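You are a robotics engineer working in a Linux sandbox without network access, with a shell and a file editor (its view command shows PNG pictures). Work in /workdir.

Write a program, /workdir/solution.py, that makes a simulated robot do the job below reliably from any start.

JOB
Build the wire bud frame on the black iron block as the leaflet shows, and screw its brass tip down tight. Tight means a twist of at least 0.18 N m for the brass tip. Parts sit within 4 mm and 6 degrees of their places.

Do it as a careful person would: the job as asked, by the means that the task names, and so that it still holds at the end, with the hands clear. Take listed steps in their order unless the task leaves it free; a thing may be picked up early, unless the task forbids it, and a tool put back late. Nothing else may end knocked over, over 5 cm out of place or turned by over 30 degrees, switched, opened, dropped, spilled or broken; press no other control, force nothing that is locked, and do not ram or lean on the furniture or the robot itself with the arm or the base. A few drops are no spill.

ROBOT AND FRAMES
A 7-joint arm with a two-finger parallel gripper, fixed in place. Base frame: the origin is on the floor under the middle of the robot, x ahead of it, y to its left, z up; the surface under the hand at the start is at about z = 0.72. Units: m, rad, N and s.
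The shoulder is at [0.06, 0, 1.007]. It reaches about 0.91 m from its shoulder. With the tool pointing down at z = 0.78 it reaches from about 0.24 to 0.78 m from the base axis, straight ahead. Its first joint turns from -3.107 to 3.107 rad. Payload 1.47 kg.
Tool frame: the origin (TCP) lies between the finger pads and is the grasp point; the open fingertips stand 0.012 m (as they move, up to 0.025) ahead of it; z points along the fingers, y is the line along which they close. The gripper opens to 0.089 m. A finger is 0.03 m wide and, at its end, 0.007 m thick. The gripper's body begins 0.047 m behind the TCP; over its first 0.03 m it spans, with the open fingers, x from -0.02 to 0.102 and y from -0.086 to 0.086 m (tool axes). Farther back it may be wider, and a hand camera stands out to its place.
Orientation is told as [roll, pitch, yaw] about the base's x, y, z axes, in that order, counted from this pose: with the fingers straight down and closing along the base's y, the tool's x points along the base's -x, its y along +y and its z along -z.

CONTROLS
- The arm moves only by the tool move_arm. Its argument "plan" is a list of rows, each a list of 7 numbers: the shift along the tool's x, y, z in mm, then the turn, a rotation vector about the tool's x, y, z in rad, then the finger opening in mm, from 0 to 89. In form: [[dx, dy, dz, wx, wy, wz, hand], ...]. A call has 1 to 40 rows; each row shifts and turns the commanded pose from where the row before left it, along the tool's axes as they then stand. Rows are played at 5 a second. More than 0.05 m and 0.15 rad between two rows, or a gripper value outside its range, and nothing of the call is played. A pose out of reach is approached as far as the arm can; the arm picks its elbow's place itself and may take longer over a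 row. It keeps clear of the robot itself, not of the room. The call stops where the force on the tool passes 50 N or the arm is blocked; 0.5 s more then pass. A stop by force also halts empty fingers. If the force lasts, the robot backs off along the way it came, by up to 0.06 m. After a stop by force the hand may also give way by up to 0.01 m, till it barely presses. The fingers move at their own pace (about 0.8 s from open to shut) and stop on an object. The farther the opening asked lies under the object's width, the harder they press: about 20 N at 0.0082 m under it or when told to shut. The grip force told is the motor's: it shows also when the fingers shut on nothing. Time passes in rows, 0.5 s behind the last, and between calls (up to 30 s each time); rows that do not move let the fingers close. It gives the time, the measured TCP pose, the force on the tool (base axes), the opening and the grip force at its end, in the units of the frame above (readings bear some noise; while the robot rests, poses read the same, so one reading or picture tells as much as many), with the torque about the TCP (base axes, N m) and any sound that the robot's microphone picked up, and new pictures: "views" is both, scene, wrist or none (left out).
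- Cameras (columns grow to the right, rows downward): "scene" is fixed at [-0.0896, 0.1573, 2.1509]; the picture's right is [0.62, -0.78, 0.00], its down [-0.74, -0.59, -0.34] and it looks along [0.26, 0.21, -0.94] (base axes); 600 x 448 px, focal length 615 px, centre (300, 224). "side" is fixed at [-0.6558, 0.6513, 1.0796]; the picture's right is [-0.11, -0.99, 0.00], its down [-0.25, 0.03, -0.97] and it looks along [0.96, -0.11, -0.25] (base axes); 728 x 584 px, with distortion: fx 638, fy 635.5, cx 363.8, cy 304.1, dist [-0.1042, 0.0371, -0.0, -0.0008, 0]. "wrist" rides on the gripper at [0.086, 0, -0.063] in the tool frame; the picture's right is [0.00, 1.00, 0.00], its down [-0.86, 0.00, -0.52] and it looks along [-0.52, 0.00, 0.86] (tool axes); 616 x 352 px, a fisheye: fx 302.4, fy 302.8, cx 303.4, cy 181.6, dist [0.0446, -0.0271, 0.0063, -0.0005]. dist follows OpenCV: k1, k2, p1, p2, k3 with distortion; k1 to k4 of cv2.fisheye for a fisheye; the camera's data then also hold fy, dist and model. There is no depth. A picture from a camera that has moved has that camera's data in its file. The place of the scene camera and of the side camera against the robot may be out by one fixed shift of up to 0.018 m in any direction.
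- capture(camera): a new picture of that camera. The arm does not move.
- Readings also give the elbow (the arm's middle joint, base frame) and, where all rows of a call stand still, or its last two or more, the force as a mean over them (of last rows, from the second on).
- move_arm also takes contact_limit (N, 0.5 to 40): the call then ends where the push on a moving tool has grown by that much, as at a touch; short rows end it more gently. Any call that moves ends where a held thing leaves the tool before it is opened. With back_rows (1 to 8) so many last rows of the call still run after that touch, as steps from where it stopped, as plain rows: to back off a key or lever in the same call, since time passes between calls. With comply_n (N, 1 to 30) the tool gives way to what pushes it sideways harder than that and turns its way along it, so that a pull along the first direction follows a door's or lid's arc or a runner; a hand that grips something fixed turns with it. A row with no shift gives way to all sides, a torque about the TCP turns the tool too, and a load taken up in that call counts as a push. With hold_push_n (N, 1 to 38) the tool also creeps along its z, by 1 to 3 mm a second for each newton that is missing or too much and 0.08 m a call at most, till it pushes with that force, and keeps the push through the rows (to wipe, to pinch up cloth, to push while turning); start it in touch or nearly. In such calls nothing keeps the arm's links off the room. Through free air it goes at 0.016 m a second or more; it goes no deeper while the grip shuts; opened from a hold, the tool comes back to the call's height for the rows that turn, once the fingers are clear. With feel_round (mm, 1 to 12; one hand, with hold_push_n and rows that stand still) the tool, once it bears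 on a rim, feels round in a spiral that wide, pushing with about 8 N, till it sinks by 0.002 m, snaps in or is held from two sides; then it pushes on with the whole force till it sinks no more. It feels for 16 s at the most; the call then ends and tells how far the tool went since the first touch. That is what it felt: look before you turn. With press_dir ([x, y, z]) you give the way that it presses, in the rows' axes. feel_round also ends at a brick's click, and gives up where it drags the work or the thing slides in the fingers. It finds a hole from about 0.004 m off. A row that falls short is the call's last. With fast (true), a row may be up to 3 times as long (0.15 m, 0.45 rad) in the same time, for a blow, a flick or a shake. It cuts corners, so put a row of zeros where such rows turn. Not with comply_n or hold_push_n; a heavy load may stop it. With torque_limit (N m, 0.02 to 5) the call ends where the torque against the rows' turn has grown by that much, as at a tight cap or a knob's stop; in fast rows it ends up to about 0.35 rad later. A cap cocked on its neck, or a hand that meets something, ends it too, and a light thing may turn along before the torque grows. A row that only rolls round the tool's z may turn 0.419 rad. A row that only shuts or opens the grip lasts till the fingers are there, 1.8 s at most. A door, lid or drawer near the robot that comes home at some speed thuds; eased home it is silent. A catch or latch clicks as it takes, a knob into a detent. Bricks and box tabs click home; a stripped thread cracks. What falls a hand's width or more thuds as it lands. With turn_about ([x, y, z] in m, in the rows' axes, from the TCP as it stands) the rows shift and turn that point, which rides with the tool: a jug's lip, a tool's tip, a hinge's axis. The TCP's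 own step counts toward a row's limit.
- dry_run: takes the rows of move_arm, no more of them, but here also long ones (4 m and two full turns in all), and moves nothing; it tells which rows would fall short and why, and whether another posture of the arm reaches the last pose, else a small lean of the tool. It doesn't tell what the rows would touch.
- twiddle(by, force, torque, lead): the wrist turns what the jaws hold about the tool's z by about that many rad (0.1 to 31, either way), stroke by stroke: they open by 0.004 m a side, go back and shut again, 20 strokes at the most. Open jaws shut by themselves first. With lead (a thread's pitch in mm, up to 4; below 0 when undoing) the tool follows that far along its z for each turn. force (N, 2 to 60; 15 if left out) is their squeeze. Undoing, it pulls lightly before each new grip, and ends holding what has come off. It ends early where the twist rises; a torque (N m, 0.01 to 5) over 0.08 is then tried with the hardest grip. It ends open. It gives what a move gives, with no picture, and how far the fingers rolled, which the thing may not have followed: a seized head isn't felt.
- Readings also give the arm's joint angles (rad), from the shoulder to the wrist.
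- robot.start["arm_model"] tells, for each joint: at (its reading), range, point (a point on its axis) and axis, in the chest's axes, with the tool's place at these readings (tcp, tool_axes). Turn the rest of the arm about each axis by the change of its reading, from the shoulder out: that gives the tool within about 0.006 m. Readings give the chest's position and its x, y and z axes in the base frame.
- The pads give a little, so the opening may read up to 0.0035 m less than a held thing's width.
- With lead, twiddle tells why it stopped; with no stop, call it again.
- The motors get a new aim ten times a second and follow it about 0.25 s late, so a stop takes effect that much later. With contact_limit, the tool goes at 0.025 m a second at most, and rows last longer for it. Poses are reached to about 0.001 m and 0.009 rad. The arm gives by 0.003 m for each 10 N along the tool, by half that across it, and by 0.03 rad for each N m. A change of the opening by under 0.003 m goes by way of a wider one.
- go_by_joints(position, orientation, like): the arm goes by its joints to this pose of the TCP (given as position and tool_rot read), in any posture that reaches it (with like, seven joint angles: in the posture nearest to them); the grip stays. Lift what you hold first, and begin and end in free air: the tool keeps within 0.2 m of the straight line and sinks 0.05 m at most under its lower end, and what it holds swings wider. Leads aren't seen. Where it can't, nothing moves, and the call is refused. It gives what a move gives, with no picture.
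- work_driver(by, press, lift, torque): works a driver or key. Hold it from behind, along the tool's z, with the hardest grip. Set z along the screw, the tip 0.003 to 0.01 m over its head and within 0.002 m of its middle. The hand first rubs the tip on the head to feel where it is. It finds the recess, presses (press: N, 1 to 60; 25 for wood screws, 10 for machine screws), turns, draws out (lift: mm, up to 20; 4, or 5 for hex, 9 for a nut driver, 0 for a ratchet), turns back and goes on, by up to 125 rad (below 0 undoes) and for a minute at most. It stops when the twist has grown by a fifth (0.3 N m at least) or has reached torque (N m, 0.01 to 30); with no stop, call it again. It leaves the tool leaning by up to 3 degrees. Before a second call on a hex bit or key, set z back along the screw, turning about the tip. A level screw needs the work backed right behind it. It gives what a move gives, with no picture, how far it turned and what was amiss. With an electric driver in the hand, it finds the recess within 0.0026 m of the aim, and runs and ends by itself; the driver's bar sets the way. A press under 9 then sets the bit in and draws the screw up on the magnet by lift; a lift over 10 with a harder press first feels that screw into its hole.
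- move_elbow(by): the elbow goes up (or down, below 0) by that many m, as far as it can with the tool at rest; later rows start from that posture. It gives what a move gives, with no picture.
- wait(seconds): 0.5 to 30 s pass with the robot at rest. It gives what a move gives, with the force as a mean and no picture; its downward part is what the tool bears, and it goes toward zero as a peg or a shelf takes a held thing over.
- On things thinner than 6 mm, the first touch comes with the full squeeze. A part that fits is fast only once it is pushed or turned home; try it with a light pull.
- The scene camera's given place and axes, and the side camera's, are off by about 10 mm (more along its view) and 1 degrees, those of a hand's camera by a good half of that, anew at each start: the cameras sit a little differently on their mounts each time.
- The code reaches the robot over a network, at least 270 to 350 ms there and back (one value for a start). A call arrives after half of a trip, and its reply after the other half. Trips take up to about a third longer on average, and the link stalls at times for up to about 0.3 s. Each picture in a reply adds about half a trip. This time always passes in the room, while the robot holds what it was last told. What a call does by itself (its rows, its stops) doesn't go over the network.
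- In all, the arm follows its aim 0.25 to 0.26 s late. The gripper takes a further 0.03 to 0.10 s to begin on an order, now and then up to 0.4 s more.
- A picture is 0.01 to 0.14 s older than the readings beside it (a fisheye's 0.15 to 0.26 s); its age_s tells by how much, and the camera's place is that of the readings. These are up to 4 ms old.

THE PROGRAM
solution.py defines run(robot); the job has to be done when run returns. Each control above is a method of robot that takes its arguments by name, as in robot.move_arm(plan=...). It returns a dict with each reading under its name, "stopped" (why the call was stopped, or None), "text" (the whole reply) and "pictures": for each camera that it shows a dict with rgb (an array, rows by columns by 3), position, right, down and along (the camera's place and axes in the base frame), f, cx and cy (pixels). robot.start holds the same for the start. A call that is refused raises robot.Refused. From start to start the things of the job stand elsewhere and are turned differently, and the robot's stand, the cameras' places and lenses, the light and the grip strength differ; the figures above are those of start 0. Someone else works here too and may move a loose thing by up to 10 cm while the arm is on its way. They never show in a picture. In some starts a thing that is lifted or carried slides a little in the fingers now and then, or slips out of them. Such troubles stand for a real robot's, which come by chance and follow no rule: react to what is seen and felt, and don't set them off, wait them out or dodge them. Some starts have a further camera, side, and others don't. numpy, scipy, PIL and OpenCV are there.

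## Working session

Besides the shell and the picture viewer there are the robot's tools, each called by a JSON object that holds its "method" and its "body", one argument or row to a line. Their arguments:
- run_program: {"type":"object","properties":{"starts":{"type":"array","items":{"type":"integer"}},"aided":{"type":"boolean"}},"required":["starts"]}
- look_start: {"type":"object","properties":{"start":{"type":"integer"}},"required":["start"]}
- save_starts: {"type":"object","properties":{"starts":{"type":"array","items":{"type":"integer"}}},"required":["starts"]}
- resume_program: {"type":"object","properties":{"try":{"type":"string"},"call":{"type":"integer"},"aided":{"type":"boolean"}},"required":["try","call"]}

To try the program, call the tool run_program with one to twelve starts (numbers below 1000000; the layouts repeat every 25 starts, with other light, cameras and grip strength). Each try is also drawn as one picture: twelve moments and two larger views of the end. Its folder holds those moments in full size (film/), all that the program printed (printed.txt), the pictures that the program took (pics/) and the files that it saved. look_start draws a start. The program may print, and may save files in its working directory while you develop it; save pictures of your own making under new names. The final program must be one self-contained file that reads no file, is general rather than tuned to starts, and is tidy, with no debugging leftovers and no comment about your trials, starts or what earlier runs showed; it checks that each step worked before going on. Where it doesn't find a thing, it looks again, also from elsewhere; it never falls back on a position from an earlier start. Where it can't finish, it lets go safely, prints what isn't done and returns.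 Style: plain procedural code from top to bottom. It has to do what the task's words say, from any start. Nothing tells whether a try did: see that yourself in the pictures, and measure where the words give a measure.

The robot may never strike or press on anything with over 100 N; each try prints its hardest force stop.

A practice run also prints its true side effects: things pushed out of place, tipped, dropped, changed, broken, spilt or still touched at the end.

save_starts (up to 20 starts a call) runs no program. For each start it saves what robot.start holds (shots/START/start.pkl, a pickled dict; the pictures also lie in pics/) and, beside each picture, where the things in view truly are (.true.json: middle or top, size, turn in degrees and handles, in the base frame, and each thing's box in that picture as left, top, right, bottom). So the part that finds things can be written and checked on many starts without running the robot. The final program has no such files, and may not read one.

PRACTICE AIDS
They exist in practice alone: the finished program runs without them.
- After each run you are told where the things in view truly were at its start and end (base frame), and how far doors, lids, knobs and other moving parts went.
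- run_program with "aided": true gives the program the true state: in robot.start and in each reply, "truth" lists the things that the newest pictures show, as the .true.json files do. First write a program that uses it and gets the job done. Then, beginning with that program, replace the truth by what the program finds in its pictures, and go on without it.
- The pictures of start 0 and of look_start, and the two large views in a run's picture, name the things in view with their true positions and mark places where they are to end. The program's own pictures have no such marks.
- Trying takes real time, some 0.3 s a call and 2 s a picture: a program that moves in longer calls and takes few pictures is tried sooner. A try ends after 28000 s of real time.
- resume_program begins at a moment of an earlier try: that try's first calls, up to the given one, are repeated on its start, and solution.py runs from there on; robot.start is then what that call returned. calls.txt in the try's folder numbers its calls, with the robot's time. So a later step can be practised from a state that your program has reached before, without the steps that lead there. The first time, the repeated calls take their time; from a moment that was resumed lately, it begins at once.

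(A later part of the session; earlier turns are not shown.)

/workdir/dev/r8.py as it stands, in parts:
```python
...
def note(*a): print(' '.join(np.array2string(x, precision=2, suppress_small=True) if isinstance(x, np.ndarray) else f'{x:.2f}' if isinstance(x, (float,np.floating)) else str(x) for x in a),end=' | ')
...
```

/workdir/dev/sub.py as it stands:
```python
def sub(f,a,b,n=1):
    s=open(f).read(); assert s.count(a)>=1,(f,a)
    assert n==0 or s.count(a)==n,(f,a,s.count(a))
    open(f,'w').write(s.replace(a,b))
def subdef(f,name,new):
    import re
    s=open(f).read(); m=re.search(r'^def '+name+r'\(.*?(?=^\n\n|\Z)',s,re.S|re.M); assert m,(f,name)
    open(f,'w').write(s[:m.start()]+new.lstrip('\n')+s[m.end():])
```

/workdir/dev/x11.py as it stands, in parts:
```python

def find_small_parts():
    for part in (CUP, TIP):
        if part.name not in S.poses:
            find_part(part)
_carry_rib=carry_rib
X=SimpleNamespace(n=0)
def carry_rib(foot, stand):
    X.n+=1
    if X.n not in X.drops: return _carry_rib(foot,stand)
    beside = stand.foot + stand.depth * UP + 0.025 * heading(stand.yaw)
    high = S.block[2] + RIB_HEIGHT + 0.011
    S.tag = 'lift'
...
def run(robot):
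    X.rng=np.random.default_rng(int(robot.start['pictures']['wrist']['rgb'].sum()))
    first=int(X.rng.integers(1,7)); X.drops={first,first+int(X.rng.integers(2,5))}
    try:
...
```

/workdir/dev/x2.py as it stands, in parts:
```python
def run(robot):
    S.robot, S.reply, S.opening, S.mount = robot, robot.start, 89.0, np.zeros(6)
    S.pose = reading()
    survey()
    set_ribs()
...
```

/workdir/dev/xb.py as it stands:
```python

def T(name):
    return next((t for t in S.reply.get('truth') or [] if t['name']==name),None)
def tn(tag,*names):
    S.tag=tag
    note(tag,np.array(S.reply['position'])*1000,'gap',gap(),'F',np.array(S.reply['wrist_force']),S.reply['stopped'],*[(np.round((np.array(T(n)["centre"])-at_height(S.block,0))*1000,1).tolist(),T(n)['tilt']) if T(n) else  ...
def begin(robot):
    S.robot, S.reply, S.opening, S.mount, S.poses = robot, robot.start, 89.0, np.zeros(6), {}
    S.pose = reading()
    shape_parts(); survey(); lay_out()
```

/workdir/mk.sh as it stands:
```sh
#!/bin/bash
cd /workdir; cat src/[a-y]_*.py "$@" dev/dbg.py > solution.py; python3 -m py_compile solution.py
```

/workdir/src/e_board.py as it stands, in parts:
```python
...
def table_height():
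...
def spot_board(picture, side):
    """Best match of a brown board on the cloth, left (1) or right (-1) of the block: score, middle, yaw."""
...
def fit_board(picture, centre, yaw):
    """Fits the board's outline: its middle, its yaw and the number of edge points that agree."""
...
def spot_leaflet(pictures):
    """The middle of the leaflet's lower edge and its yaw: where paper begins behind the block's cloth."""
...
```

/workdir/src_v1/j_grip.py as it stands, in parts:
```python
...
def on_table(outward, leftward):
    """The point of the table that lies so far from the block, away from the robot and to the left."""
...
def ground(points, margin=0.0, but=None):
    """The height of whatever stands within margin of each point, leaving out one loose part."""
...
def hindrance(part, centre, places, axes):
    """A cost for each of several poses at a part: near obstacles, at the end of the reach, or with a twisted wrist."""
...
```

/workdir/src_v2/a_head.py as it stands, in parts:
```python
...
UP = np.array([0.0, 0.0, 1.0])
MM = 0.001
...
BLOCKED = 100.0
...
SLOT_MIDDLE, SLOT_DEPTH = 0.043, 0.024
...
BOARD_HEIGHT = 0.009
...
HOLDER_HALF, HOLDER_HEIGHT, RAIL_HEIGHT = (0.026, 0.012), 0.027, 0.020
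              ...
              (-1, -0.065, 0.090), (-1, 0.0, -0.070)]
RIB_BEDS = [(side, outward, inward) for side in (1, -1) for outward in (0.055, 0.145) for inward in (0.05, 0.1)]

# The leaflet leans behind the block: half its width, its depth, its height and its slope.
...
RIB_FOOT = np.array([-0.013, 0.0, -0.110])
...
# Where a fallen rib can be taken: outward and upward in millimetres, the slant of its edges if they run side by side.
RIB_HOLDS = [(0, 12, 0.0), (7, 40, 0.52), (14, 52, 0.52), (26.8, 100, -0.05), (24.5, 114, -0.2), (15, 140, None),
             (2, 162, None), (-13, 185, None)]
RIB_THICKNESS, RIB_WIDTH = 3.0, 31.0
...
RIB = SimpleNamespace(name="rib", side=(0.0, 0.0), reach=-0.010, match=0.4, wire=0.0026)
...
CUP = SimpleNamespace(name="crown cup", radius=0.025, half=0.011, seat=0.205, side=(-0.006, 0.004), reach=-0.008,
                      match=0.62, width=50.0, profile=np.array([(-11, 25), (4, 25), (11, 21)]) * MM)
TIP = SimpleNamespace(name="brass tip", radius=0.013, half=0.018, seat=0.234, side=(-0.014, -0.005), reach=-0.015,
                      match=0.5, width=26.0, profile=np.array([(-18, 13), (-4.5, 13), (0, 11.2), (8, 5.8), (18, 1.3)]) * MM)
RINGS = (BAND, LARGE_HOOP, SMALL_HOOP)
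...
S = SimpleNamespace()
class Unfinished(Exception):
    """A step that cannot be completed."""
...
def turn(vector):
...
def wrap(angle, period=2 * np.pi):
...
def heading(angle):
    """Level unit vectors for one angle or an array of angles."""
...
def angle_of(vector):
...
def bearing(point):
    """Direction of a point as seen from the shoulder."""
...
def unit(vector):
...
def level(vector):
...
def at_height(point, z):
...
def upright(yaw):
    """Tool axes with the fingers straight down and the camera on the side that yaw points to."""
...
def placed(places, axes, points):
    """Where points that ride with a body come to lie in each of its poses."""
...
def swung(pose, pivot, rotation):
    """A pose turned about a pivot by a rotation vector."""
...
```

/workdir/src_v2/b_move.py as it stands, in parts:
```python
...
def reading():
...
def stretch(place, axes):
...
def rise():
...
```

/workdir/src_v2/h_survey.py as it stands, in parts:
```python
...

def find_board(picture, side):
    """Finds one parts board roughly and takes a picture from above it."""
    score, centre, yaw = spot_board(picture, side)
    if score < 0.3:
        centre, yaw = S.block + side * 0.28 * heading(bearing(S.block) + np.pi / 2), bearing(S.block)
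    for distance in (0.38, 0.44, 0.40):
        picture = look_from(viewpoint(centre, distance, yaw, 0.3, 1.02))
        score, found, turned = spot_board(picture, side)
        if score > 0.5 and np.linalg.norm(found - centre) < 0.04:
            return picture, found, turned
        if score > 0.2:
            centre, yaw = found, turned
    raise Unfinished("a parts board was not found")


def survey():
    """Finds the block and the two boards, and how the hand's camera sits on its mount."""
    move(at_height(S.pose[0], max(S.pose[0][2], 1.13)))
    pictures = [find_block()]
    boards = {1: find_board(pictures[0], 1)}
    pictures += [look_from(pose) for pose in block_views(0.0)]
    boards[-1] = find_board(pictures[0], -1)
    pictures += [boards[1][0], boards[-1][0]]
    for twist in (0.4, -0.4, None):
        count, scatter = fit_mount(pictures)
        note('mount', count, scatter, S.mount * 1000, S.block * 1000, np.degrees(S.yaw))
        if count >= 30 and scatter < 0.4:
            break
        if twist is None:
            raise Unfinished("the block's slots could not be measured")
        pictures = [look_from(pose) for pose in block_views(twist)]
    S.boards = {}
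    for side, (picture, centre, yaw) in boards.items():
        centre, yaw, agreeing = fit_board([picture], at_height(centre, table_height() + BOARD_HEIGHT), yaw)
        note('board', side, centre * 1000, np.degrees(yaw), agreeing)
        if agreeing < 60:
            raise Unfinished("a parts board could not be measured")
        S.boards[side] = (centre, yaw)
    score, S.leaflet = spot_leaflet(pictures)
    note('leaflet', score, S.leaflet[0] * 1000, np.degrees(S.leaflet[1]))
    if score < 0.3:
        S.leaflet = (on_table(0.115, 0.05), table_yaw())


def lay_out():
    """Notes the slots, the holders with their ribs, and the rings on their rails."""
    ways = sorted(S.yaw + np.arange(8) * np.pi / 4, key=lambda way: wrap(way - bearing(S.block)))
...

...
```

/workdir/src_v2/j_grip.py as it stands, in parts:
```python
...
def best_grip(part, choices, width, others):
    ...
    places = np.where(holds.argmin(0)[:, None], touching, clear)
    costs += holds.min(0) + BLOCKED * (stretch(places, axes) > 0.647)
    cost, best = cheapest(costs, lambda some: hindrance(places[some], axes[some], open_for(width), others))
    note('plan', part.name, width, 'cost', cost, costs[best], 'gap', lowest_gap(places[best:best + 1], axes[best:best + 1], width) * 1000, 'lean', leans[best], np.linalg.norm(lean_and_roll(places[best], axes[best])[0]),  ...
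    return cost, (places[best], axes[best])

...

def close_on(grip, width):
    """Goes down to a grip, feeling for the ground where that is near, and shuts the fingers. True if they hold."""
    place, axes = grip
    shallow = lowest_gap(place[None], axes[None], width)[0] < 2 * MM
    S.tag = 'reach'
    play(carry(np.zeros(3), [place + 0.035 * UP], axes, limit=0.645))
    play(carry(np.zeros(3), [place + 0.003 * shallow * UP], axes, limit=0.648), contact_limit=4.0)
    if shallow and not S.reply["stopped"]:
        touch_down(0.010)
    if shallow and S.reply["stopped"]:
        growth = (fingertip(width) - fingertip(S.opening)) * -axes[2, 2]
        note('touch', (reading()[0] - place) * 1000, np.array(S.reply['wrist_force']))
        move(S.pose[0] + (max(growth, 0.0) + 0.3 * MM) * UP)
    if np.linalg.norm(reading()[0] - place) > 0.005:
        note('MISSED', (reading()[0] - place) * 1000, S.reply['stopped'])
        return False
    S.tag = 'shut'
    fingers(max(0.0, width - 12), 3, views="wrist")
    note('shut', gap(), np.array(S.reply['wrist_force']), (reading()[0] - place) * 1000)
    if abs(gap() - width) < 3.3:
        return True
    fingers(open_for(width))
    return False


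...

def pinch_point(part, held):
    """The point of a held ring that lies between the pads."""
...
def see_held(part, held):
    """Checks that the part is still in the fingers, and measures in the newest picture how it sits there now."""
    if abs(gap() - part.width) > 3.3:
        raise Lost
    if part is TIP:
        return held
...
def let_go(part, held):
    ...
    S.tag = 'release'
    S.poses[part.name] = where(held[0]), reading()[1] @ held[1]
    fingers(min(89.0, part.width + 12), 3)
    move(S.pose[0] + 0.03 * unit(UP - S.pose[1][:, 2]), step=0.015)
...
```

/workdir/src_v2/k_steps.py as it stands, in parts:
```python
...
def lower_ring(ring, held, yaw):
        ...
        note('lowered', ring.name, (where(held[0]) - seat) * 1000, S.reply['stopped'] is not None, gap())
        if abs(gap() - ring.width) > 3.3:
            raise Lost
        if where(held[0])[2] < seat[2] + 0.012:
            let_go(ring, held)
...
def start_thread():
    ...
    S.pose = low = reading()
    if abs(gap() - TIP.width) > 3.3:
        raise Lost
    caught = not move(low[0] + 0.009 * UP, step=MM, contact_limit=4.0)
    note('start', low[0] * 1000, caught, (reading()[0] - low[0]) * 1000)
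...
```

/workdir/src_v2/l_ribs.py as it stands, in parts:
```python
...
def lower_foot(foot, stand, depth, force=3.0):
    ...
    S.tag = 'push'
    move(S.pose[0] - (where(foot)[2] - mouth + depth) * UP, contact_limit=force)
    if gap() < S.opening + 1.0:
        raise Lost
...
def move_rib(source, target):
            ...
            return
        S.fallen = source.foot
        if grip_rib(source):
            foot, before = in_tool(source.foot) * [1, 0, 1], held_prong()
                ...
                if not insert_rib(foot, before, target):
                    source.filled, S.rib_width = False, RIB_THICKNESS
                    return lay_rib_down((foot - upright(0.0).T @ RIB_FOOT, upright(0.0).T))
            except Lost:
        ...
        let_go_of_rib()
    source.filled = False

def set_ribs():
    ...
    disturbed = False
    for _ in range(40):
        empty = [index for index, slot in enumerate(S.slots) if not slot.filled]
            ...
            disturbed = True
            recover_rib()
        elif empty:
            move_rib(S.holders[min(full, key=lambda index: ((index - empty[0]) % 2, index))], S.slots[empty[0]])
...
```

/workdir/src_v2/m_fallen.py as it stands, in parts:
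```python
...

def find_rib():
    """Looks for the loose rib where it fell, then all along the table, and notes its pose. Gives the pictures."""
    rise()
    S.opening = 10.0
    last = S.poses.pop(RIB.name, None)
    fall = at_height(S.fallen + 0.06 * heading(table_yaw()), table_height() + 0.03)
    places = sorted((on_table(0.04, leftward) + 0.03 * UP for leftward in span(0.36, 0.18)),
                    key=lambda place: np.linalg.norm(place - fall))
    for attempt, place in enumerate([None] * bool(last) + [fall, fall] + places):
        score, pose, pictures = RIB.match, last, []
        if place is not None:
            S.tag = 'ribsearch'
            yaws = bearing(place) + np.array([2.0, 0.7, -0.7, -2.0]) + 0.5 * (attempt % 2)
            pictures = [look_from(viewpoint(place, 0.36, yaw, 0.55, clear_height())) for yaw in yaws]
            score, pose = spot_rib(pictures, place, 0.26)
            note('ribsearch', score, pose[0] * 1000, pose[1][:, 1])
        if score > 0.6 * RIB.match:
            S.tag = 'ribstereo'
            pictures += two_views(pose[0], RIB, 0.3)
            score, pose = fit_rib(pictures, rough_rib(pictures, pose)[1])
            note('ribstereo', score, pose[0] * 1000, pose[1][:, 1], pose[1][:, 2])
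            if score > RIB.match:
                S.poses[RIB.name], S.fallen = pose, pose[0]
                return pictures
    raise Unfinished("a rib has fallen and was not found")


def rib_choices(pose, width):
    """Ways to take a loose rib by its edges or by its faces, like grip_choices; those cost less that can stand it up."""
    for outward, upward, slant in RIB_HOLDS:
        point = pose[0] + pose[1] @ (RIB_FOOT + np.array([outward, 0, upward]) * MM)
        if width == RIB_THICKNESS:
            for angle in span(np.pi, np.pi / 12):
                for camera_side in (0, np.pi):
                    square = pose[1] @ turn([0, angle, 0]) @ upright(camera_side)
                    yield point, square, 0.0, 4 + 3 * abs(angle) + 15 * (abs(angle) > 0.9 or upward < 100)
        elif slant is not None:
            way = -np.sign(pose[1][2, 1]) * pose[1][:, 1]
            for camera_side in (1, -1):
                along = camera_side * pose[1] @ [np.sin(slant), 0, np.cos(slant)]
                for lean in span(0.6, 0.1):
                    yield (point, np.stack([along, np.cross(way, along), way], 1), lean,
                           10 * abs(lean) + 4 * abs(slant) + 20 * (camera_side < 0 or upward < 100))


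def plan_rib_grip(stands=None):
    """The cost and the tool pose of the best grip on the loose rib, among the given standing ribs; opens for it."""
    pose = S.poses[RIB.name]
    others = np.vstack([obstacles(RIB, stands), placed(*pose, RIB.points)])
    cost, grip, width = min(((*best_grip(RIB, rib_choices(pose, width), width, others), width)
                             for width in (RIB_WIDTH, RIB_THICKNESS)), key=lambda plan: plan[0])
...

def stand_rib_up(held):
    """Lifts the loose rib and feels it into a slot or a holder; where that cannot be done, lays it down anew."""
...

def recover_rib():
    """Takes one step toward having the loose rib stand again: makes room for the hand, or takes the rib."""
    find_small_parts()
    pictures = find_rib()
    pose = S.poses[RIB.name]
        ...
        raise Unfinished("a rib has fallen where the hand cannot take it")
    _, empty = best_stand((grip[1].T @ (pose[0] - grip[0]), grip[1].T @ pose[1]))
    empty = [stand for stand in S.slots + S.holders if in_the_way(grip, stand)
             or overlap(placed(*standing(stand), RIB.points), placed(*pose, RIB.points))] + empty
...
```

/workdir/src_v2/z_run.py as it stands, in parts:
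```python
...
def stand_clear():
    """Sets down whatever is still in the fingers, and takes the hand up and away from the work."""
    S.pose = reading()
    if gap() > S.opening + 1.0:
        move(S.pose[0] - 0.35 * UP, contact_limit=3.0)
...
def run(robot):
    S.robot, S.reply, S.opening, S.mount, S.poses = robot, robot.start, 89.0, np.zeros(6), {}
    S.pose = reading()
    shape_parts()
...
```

View /tmp/a.png

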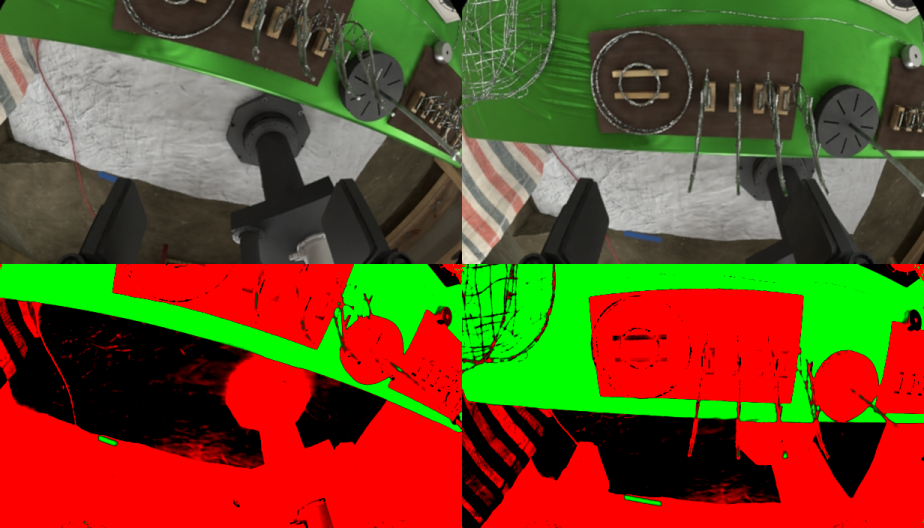

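```bash
cd /workdir; python3 - <<'E'
exec(open('dev/sub.py').read())
H='src/h_survey.py'
subdef(H,'find_board','''
def find_board(picture, side):
    """Finds one parts board roughly, and gives a picture taken from above it."""
    score, centre, yaw = spot_board(picture, side)
    if score < 0.3:
        centre, yaw = S.block + side * 0.28 * heading(bearing(S.block) + np.pi / 2), bearing(S.block)
    for distance in (0.38, 0.44, 0.40, 0.48, 0.38):
        picture = look_from(viewpoint(centre, distance, yaw, 0.3, 1.02))
        score, found, turned = spot_board(picture, side)
        if score > 0.5 and np.linalg.norm(found - centre) < 0.04:
            return picture
        if score > 0.2:
            centre, yaw = found, turned
    raise Unfinished("a parts board was not found")


def measure_board(side, picture=None):
    """Notes the place of a parts board and of its holders, from a picture of it or from new ones."""
    centre, yaw = spot_board(picture, side)[1:] if picture else S.boards[side]
    for twist in (0.0, 0.2, -0.2, 0.5):
        picture = picture or look_from(viewpoint(centre, 0.38, yaw + twist, 0.3, clear_height()))
        found, turned, agreeing = fit_board(picture, *spot_board(picture, side)[1:])
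        note('board', side, found * 1000, np.degrees(turned), agreeing)
        if agreeing >= 60:
            S.boards[side] = found, turned
            for holder in S.holders:
                if holder.side == side:
                    holder.foot, holder.yaw = on_board(side, *holder.spot), turned
            return
        picture = None
    raise Unfinished("a parts board could not be measured")
''')
subdef(H,'survey','''
def survey():
    """Finds the block, the two boards and the leaflet, and how the hand's camera sits on its mount."""
    move(at_height(S.pose[0], max(S.pose[0][2], 1.13)))
    first = find_block()
    left = find_board(first, 1)
    pictures = [first, left] + [look_from(pose) for pose in block_views(0.0)]
    right = find_board(first, -1)
    pictures.append(right)
    for twist in (0.4, -0.4, None):
        count, scatter = fit_mount(pictures)
        note('mount', count, scatter, S.mount * 1000, S.block * 1000, np.degrees(S.yaw))
        if count >= 30 and scatter < 0.4:
            break
        if twist is None:
            raise Unfinished("the block's slots could not be measured")
        pictures = [look_from(pose) for pose in block_views(twist)]
    ways = sorted(S.yaw + np.arange(8) * np.pi / 4, key=lambda way: wrap(way - bearing(S.block)))
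    S.slots = [SimpleNamespace(foot=S.block + SLOT_MIDDLE * heading(way) - SLOT_DEPTH * UP, yaw=way, depth=SLOT_DEPTH,
                               filled=False) for pair in zip(ways[4:], ways[3::-1]) for way in pair]
    S.holders = [SimpleNamespace(side=side, spot=spot, depth=HOLDER_HEIGHT - BOARD_HEIGHT, filled=True)
                 for spot in HOLDERS for side in (1, -1)]
    measure_board(1, left)
    measure_board(-1, right)
    S.poses = {ring.name: at_home(ring) for ring in RINGS}
    score, S.leaflet = spot_leaflet(pictures)
    note('leaflet', score, S.leaflet[0] * 1000, np.degrees(S.leaflet[1]))
    if score < 0.3:
        S.leaflet = (on_table(0.115, 0.05), table_yaw())
''')
import re
s=open(H).read(); s=re.sub(r'def lay_out\(\):.*?\n\n\n','',s,flags=re.S,count=1); open(H,'w').write(s)
sub('src/z_run.py','''    S.robot, S.reply, S.opening, S.mount, S.poses = robot, robot.start, 89.0, np.zeros(6), {}
''','''    S.robot, S.reply, S.opening, S.mount = robot, robot.start, 89.0, np.zeros(6)
    S.boards, S.poses, S.missed = {}, {}, []
''')
sub('src/z_run.py','        lay_out()\n','')
sub('dev/xb.py',"S.pose = reading()\n","S.pose = reading(); S.boards, S.missed = {}, []\n")
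sub('dev/xb.py',"; lay_out()","")

# gripping
J='src/j_grip.py'
sub(J,'''    costs += holds.min(0) + BLOCKED * (stretch(places, axes) > 0.647)
''','''    costs += holds.min(0) + BLOCKED * (stretch(places, axes) > 0.647)
    for place, tool in S.missed:
        costs += 12 * (np.linalg.norm(places - place, axis=1) < 0.015) * (np.abs(axes[..., 1] @ tool[:, 1]) > 0.97)
''')
subdef(J,'close_on','''
def close_on(grip, width):
    """Goes down to a grip, feeling for the ground where that is near, and shuts the fingers. True if they hold."""
    place, axes = grip
    shallow = lowest_gap(place[None], axes[None], width)[0] < 2 * MM
    push = dict(hold_push_n=2.0) if shallow else {}
    S.tag = 'reach'
    play(carry(np.zeros(3), [place + 0.035 * UP], axes, limit=0.645))
    play(carry(np.zeros(3), [place + 0.002 * shallow * UP], axes, limit=0.648), contact_limit=4.0)
    if shallow and np.linalg.norm(reading()[0] - place) < 0.005:
        fingers(S.opening, 5, **push)
        note('touch', (reading()[0] - place) * 1000, np.array(S.reply['wrist_force']))
    if np.linalg.norm(reading()[0] - place) < 0.005:
        S.tag = 'shut'
        fingers(max(0.0, width - 12), 4, views="wrist", **push)
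        note('shut', gap(), np.array(S.reply['wrist_force']), (reading()[0] - place) * 1000)
        if abs(gap() - width) < 3.5:
            S.missed = []
            return True
        fingers(open_for(width))
    note('MISSED', (reading()[0] - place) * 1000, S.reply['stopped'])
    S.missed.append(grip)
    return False
''')
sub(J,'''    if abs(gap() - part.width) > 3.3:
        raise Lost
    if part is TIP:''','''    check_grip(part)
    if part is TIP:''')
sub(J,'''def pinch_point(part, held):''','''def check_grip(part):
    if abs(gap() - part.width) > 3.5:
        raise Lost


def pinch_point(part, held):''')
sub(J,'''    S.poses[part.name] = where(held[0]), reading()[1] @ held[1]
''','''    S.poses[part.name], S.last_grip = (where(held[0]), reading()[1] @ held[1]), S.pose
''')
K='src/k_steps.py'
sub(K,'''        if abs(gap() - ring.width) > 3.3:
            raise Lost
''','''        check_grip(ring)
''')
sub(K,'''    if abs(gap() - part.width) > 3.3:
        raise Lost
''','''    check_grip(part)
''')
sub(K,'''    if abs(gap() - TIP.width) > 3.3:
        raise Lost
''','''    check_grip(TIP)
''')
subdef(K,'seated','''
def centre_ring(ring):
    """Takes a ring that sits to one side again where it was let go, and shifts it to the frame's middle."""
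    place, axes = S.last_grip
    S.opening = ring.width + 12
    hover(S.last_grip, 0.05)
    S.tag = 'centre'
    play(carry(np.zeros(3), [place], axes, limit=0.645), contact_limit=4.0)
    middle = in_tool(S.poses[ring.name][0])
    if not S.reply["stopped"]:
        fingers(0.0, 3)
        aim(middle, S.block)
    note('centred', gap(), (where(middle) - seat_of(ring)) * 1000, np.array(S.reply['wrist_force']))
    let_go(ring, (middle, axes.T))


def seated(part):
    """Looks at the frame and tells whether a part sits in its place; a wide ring is centred first."""
    for attempt in range(3):
        if not on_frame(part):
            return False
        centre, axes = S.poses[part.name]
        miss = centre - seat_of(part)
        if np.linalg.norm(miss) > 0.006 or abs(axes[2, 2]) < np.cos(0.07 + 0.001 / part.radius):
            return False
        if not pinched(part) or np.linalg.norm(level(miss)) < 2.5 * MM or attempt == 2:
            return np.linalg.norm(level(miss)) < 0.004
        centre_ring(part)
''')

# ribs
L='src/l_ribs.py'
sub(L,'''    move(S.pose[0] - (where(foot)[2] - mouth + depth) * UP, contact_limit=force)
''','''    step = 0.045 if S.rib_width == RIB_THICKNESS else MM
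    move(S.pose[0] - (where(foot)[2] - mouth + depth) * UP, step=step, contact_limit=force)
''')
sub(L,'''        S.fallen = source.foot
''','''        S.fallen, S.rib_width = source.foot, RIB_THICKNESS
''')
sub(L,'''source.filled, S.rib_width = False, RIB_THICKNESS''','''source.filled = False''')
sub(L,'for _ in range(40):','for _ in range(60):')
sub(L,'''            recover_rib()
''','''            recover_rib()
''')
A='src/a_head.py'
sub(A,'''RIB_BEDS = [(side, outward, inward) for side in (1, -1) for outward in (0.055, 0.145) for inward in (0.05, 0.1)]
''','''
# A loose rib is laid flat beside the holders, or propped on two of them: that point of it on their edge, at that slope.
RIB_BEDS = [(outward, inward) for outward in (0.06, 0.145) for inward in (0.06, -0.02)]
RIB_PROPS = [(0.006, 0.137), (0.006, 0.095), (0.006, 0.053)]
RIB_PROPPED_AT, RIB_PROPPED_SLOPE = np.array([0.0194, 0.0, 0.061]), 0.157
''')
s=open(A).read()
s=re.sub(r'WIDE_PROBES = .*?\n\n','''
# The same for a rib that is held by its edges: rounds with an offset along the slot and a twist, and offsets across it.
WIDE_ROUNDS = [(0, 0.0), (0, 0.04), (-2, -0.04), (2, 0.0), (-2, 0.04), (2, -0.04), (-4, 0.0), (4, 0.0)]
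WIDE_PROBES = [0, 1.1, -1.1, 2.2, -2.2, 3.3, -3.3, 4.4, -4.4]

''',s,flags=re.S,count=1); open(A,'w').write(s)
sub(A,'''RIB_HOLDS = [(0, 12, 0.0), (7, 40, 0.52), (14, 52, 0.52), (26.8, 100, -0.05)''','''RIB_HOLDS = [(0, 10, 0.0), (14, 52, 0.52), (26.8, 100, -0.05)''')
M='src/m_fallen.py'
subdef(M,'find_rib','''
def find_rib():
    """Looks for the loose rib where it fell, then all along the table, and notes its pose. Gives the pictures."""
    last, finds = S.poses.pop(RIB.name, None), []
    fall = at_height(S.fallen + 0.06 * heading(table_yaw()), table_height() + 0.03)
    places = sorted((on_table(0.04, leftward) + 0.03 * UP for leftward in span(0.36, 0.18)),
                    key=lambda place: np.linalg.norm(place - fall))
    for attempt, place in enumerate([None] * bool(last) + [fall, fall] + places):
        score, pose, pictures = RIB.match, last, []
        if place is not None:
            S.tag = 'ribsearch'
            yaws = bearing(place) + np.array([2.0, 0.7, -0.7, -2.0]) + 0.5 * (attempt % 2)
            pictures = [look_from(viewpoint(place, 0.36, yaw, 0.55, clear_height())) for yaw in yaws]
            score, pose = spot_rib(pictures, place, 0.26)
            note('ribsearch', score, pose[0] * 1000, pose[1][:, 1])
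        if score > 0.6 * RIB.match:
            S.tag = 'ribstereo'
            pictures += two_views(pose[0], RIB, 0.3)
            score, pose = fit_rib(pictures, rough_rib(pictures, pose)[1])
            note('ribstereo', score, pose[0] * 1000, pose[1][:, 1], pose[1][:, 2])
            again = any(np.linalg.norm(placed(*pose, RIB.points) - other, axis=1).max() < 0.006 for other in finds)
            if score > RIB.match * (0.7 if again else 1.0):
                S.poses[RIB.name], S.fallen = pose, pose[0]
                return pictures
            finds.append(placed(*pose, RIB.points))
    raise Unfinished("a rib has fallen and was not found")
''')
subdef(M,'rib_choices','''
def rib_choices(pose, width):
    """Ways to take a loose rib by its edges or by its faces, like grip_choices; those cost less that can stand it up.

    The fingers have to reach well past round wires, while the foot's square edges hold at once.
    """
    way = -np.sign(pose[1][2, 1]) * pose[1][:, 1] if abs(pose[1][2, 1]) < 0.995 else -UP
    for outward, upward, slant in RIB_HOLDS:
        point = pose[0] + pose[1] @ (RIB_FOOT + np.array([outward, 0, upward]) * MM)
        if width == RIB_THICKNESS:
            for angle in span(np.pi, np.pi / 12):
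                for camera_side in (0, np.pi):
                    square = pose[1] @ turn([0, angle, 0]) @ upright(camera_side)
                    yield point, square, 0.0, 4 + 3 * abs(angle) + 25 * (abs(angle) > 0.9 or upward < 100)
        elif slant is not None:
            point += way * (-MM if upward < 24 else 2 * MM)
            for camera_side in (1, -1):
                across = unit(np.cross(way, camera_side * pose[1] @ [np.sin(slant), 0, np.cos(slant)]))
                for lean in span(0.6, 0.1):
                    awkward = camera_side < 0 or upward < 100 or lean > 0.05
                    yield (point, np.stack([np.cross(across, way), across, way], 1), lean,
                           10 * abs(lean) + 8 * abs(slant) + 20 * awkward)
''')
subdef(M,'lay_rib_down','''
def rib_beds():
    """Poses in which a rib may be laid down, each with its cost and the holders that it needs empty."""
    for side, (_, yaw) in S.boards.items():
        for face in (-1, 1):
            flat = turn(UP * yaw) @ turn([0, np.pi / 2, 0]) @ turn(UP * face * np.pi / 2)
            for spot in RIB_PROPS:
                axes = turn(heading(yaw + np.pi / 2) * RIB_PROPPED_SLOPE) @ flat
                prop = at_height(on_board(side, *spot), table_height() + HOLDER_HEIGHT)
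                yield 0.0, (prop - axes @ (RIB_FOOT + RIB_PROPPED_AT), axes), [h for h in S.holders if h.side == side]
            for spot in RIB_BEDS:
                for way in (-1, 1):
                    yield 60.0, (on_board(side, *spot), turn(UP * way * np.pi / 2) @ flat), []


def best_bed(held, per_rib):
    """The tool pose for laying down a rib so held, and the holders to empty for it, at that cost for each filled one."""
    plans = []
    for cost, bed, holders in rib_beds():
        others = obstacles(RIB, S.slots if holders else None)
        lean = lean_and_roll(*tool_for(held, bed))[0]
        centre, axes = swung(bed, bed[0], -unit(lean) * max(0.0, np.linalg.norm(lean) - 0.7))
        points = placed(centre, axes, np.vstack([RIB.points, RIB_FOOT]))
        place, tool = tool_for(held, (centre + ((ground(points) - points[:, 2]).max() + 0.006) * UP, axes))
        middle = placed(*bed, RIB_FOOT + np.array([[0.026, 0.0, 0.107]]))
        cost += (hindrance(place[None], tool[None], S.rib_width + 12, others)[0] + 5 * np.linalg.norm(lean)
                 + min(30.0, hindrance(middle + 0.02 * UP, upright(angle_of(bed[1][:, 2]))[None], 53.0, others)[0])
                 + crowding(cKDTree(others[:, :2]).query(points[:, :2])[0].min() - 0.003, 0.02)
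                 + per_rib * sum(holder.filled for holder in holders))
        plans.append((cost, (place, tool), holders))
    note('bed', np.sort([plan[0] for plan in plans])[:4], min(plans, key=lambda plan: plan[0])[1][0] * 1000)
    return min(plans, key=lambda plan: plan[0])[1:]


def lay_rib_down(held):
    """Lays the held rib down as flat as the grip allows, to take it anew from there."""
    height = over_everything(held)
    play(carry(np.zeros(3), [at_height(S.pose[0], height)], S.pose[1]))
    (place, axes), _ = best_bed(held, 10 * BLOCKED)
    S.tag = 'laydown'
    play(arc(S.pose, within_reach(at_height(place, height), axes)))
    play(carry(np.zeros(3), [place + 0.03 * UP], axes, limit=0.645))
    move(S.pose[0] - 0.036 * UP, step=0.003, contact_limit=3.0, views="wrist")
    S.poses[RIB.name], S.fallen = (where(held[0]), reading()[1] @ held[1]), where(held[0])
    back_off(clear_height() + 0.05)
''')
subdef(M,'stand_rib_up','''
def feel_into(held, stand):
    """Feels for a slot or a holder with the foot of a rib that was taken as it lay. True if the rib went in."""
    outward, aside = heading(stand.yaw), heading(stand.yaw + np.pi / 2)
    for along, twist in WIDE_ROUNDS:
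        held = see_held_rib(held)
        foot, axes = held[0] + held[1] @ RIB_FOOT, turn(UP * twist) @ tool_for(held, standing(stand))[1]
        play(carry(foot, [at_height(stand.foot, where(foot)[2] + 0.003)], axes))
        sag = feel_sag(foot, axes, stand)
        foot = foot - sag * axes.T @ UP
        for across in WIDE_PROBES:
            aim(foot, stand.foot + (along * outward + across * aside) * MM, outward)
            note('wide', along, across, 'sag', sag * 1000)
            if goes_home(foot, stand):
                return True
    return False


def stand_rib_up(held):
    """Lifts the loose rib and stands it in a slot or a holder; where that cannot be done, lays it down anew."""
    height = over_everything(held)
    S.tag = 'riblift'
    poses = line(S.pose, within_reach(S.pose[0] + 0.03 * UP, S.pose[1], 0.645), 0.008)
    play(poses + carry(np.zeros(3), [at_height(S.pose[0], height)], S.pose[1], poses[-1], 0.645), still=3, views="wrist")
    held = see_held_rib(held)
    stand, empty = best_stand(held)
    if stand and not any(other.filled for other in empty):
        place, axes = tool_for(held, standing(stand))
        S.tag = 'ribturn'
        play(arc(S.pose, within_reach(at_height(place, height), axes)), still=3, views="wrist")
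        if feel_into(held, stand):
            S.fallen = stand.foot
            back_off(height)
            measure_boards()
            stands_upright(stand)
            return
    lay_rib_down(held)
''')
sub(M,'''def recover_rib():''','''def measure_boards():
    """Looks at the boards again, which are light enough to be shifted by a grip on what lies on them."""
    rise()
    S.opening = 10.0
    for side in S.boards:
        measure_board(side)


def recover_rib():''')
sub(M,'''    find_small_parts()
    pictures = find_rib()''','''    measure_boards()
    find_small_parts()
    pictures = find_rib()''')
sub(M,'''    _, empty = best_stand((grip[1].T @ (pose[0] - grip[0]), grip[1].T @ pose[1]))
''','''    held = grip[1].T @ (pose[0] - grip[0]), grip[1].T @ pose[1]
    empty = best_stand(held)[1] or best_bed(held, 4.0)[1]
''')
E
cat src/m_fallen.py | tail -42; sed -n 1,30p dev/r8.py
```

```text
            return
    lay_rib_down(held)


def measure_boards():
    """Looks at the boards again, which are light enough to be shifted by a grip on what lies on them."""
    rise()
    S.opening = 10.0
    for side in S.boards:
        measure_board(side)


def recover_rib():
    """Takes one step toward having the loose rib stand again: makes room for the hand, or takes the rib."""
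    measure_boards()
    find_small_parts()
    pictures = find_rib()
    pose = S.poses[RIB.name]
    cost, grip = plan_rib_grip()
    if cost >= BLOCKED:
        cost, grip = plan_rib_grip([])
    if cost >= BLOCKED:
        raise Unfinished("a rib has fallen where the hand cannot take it")
    held = grip[1].T @ (pose[0] - grip[0]), grip[1].T @ pose[1]
    empty = best_stand(held)[1] or best_bed(held, 4.0)[1]
    empty = [stand for stand in S.slots + S.holders if in_the_way(grip, stand)
             or overlap(placed(*standing(stand), RIB.points), placed(*pose, RIB.points))] + empty
    for stand in empty:
        if stand.filled:
            note('make room', stand.foot * 1000)
            return make_room(stand, empty)
    grip = approach(RIB, pictures, plan_rib_grip)
    if grip and close_on(grip, S.rib_width):
        centre, axes = S.poses.pop(RIB.name)
        held = in_tool(centre), reading()[1].T @ axes
        try:
            stand_rib_up(held)
        except Lost:
            note('LOST loose', S.reply['position'])
            S.fallen = where(held[0])
            play(carry(np.zeros(3), [at_height(S.pose[0], over_everything(held))], S.pose[1]))
            back_off(S.pose[0][2])
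exec(open('dev/lib.py').read())
import warnings;warnings.simplefilter('ignore')
D=pickle.load(open('dev/ribset.pkl','rb'))
def note(*a): print(' '.join(np.array2string(x, precision=2, suppress_small=True) if isinstance(x, np.ndarray) else f'{x:.2f}' if isinstance(x, (float,np.floating)) else str(x) for x in a),end=' | ')
for s,i,c,R,st,ps in D[int(sys.argv[1])::2]:
    vars(S).update(st);t0=time.time();S.pose=within_reach(at_height(S.block,1.05),upright(bearing(S.block)))
    print(s,i,end=' ')
    sc,pose=fit_rib(ps[3:],(c,R));S.poses[RIB.name]=pose=refit(ps,RIB,pose);print('%.2f'%sc,end=' ')
    cost,grip=plan_rib_grip()
    if cost>=BLOCKED:cost,grip=plan_rib_grip([])
    held=(grip[1].T @ (pose[0] - grip[0]), grip[1].T @ pose[1])
    _,empty=best_stand(held)
    print('at',(pose[1].T@(grip[0]-pose[0])-RIB_FOOT)[[0,2]].round(3)*1000,'block',sum(in_the_way(grip,x) for x in S.slots+S.holders if x.filled),sum(overlap(placed(*standing(x), RIB.points), placed(*pose, RIB.points)) for x in S.slots+S.holders if x.filled),'%.0fs'%(time.time()-t0))
```

```bash
cd /workdir; python3 - <<'E'
exec(open('dev/sub.py').read())
sub('dev/r8.py',"vars(S).update(st);","vars(S).update(st);S.missed=[];[setattr(h,'side',1-2*(k%2)) for k,h in enumerate(S.holders)];")
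sub('dev/r8.py',"    _,empty=best_stand(held)\n","    empty=best_stand(held)[1] or best_bed(held,4.0)[1]\n")
s=open('dev/x11.py').read()
s=s[s.index('_carry_rib=carry_rib'):]
s=s.replace('''    X.n+=1
    if X.n not in X.drops: return _carry_rib(foot,stand)
''','''    if sum(t.filled for t in S.slots+S.holders)<8: return _carry_rib(foot,stand)
    X.n+=1
    if X.n not in X.drops: return _carry_rib(foot,stand)
''').replace("first=int(X.rng.integers(1,7)); X.drops={first,first+int(X.rng.integers(2,5))}","first=int(X.rng.integers(1,5)); X.drops={first,first+int(X.rng.integers(1,4))}")
s=s.replace("import","import")
s='''
def find_small_parts():
    for part in (CUP, TIP):
        if part.name not in S.poses:
            find_part(part)
'''+s
open('dev/x13.py','w').write(s)
E
export OMP_NUM_THREADS=1; (python3 dev/r8.py 0 > /tmp/o0 2>&1 &  python3 dev/r8.py 1 > /tmp/o1 2>&1; wait); cat /tmp/o0 /tmp/o1 | sed 's/plan rib 3.0 cost \([0-9]*\)[^|]*|/f\1/g; s/plan rib 31.00 cost \([0-9]*\)[^|]*lean \([-0-9.]*\)[^|]*|/e\1 l\2/g; s/plan rib 3.00 cost \([0-9]*\)[^|]*|/f\1/g; s/  */ /g' | cut -c1-210
```

```text
1 20 0.92 e112 l0.00 e25 l0.00 stand 3.81 [456.35 294.84 724.95] [False, False, False] | at [18. 60.] block 1 0 8s
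3 38 0.84 e10 l0.00 stand 0.99 [269.66 483.76 726.39] [False, False, False] | at [ 23. 115.] block 0 1 6s
4 77 0.79 e24 l0.00 stand 100.00 None [] | bed [5.03 5.07 5.17 5.19] [ 538.58 -113.94 780.54] | at [-1. 19.] block 0 0 9s
5 40 0.79 e3 l0.00 stand 1.08 [600.84 -6.43 726.15] [False, False, False] | at [ 27. 100.] block 0 0 6s
9 82 0.90 e1 l0.00 stand 1.00 [350.53 469.16 725.85] [False, False] | at [28. 99.] block 0 0 6s
10 45 0.43 f33 stand 100.00 None [] | bed [13.79 13.81 14.32 25.7 ] [536.69 198.11 778.65] | at [-12. 18.] block 0 0 9s
7 66 0.25 e638 l-0.60 f4 stand 0.08 [609.08 102.36 728.84] [False] | at [-13. 199.] block 0 0 6s
1 31 0.89 e23 l0.00 stand 100.00 None [] | bed [16.77 16.89 17.06 17.25] [602.56 142.24 781.22] | at [-1. 6.] block 0 0 10s
4 46 0.86 e1 l0.00 stand 0.98 [563.8 -10.63 725.84] [False, False] | at [ 25. 118.] block 0 0 6s
5 19 0.82 e136 l0.30 e25 l0.10 stand 100.00 None [] | bed [16.87 16.87 30.49 30.69] [ 675.36 -177.79 808.91] | at [15. 54.] block 1 1 11s
9 49 0.85 e26 l0.10 stand 100.00 None [] | bed [23.55 24.15 27.05 35.04] [335.03 653.26 867.96] | at [13. 50.] block 0 0 10s
11 70 0.63 e23 l0.00 stand 100.00 None [] | bed [5.23 5.27 6.49 9.07] [221.8 552.72 796.3 ] | at [ 0. 20.] block 0 0 9s
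7 55 0.14 e6 l-0.40 f5 stand 0.08 [609.08 102.36 728.84] [False] | at [ 7. 176.] block 0 1 6s
```

```bash
cd /workdir; python3 - <<'E'
exec(open('dev/sub.py').read())
M='src/m_fallen.py'
sub(M,'''        centre, axes = swung(bed, bed[0], -unit(lean) * max(0.0, np.linalg.norm(lean) - 0.7))
''','''        excess = max(0.0, np.linalg.norm(lean) - 0.7)
        centre, axes = swung(bed, bed[0], -unit(lean) * excess)
''')
sub(M,"+ 5 * np.linalg.norm(lean)\n","+ 40 * excess\n")
E
./mk.sh dev/xb.py dev/x13.py
```

```text
(no output)
```

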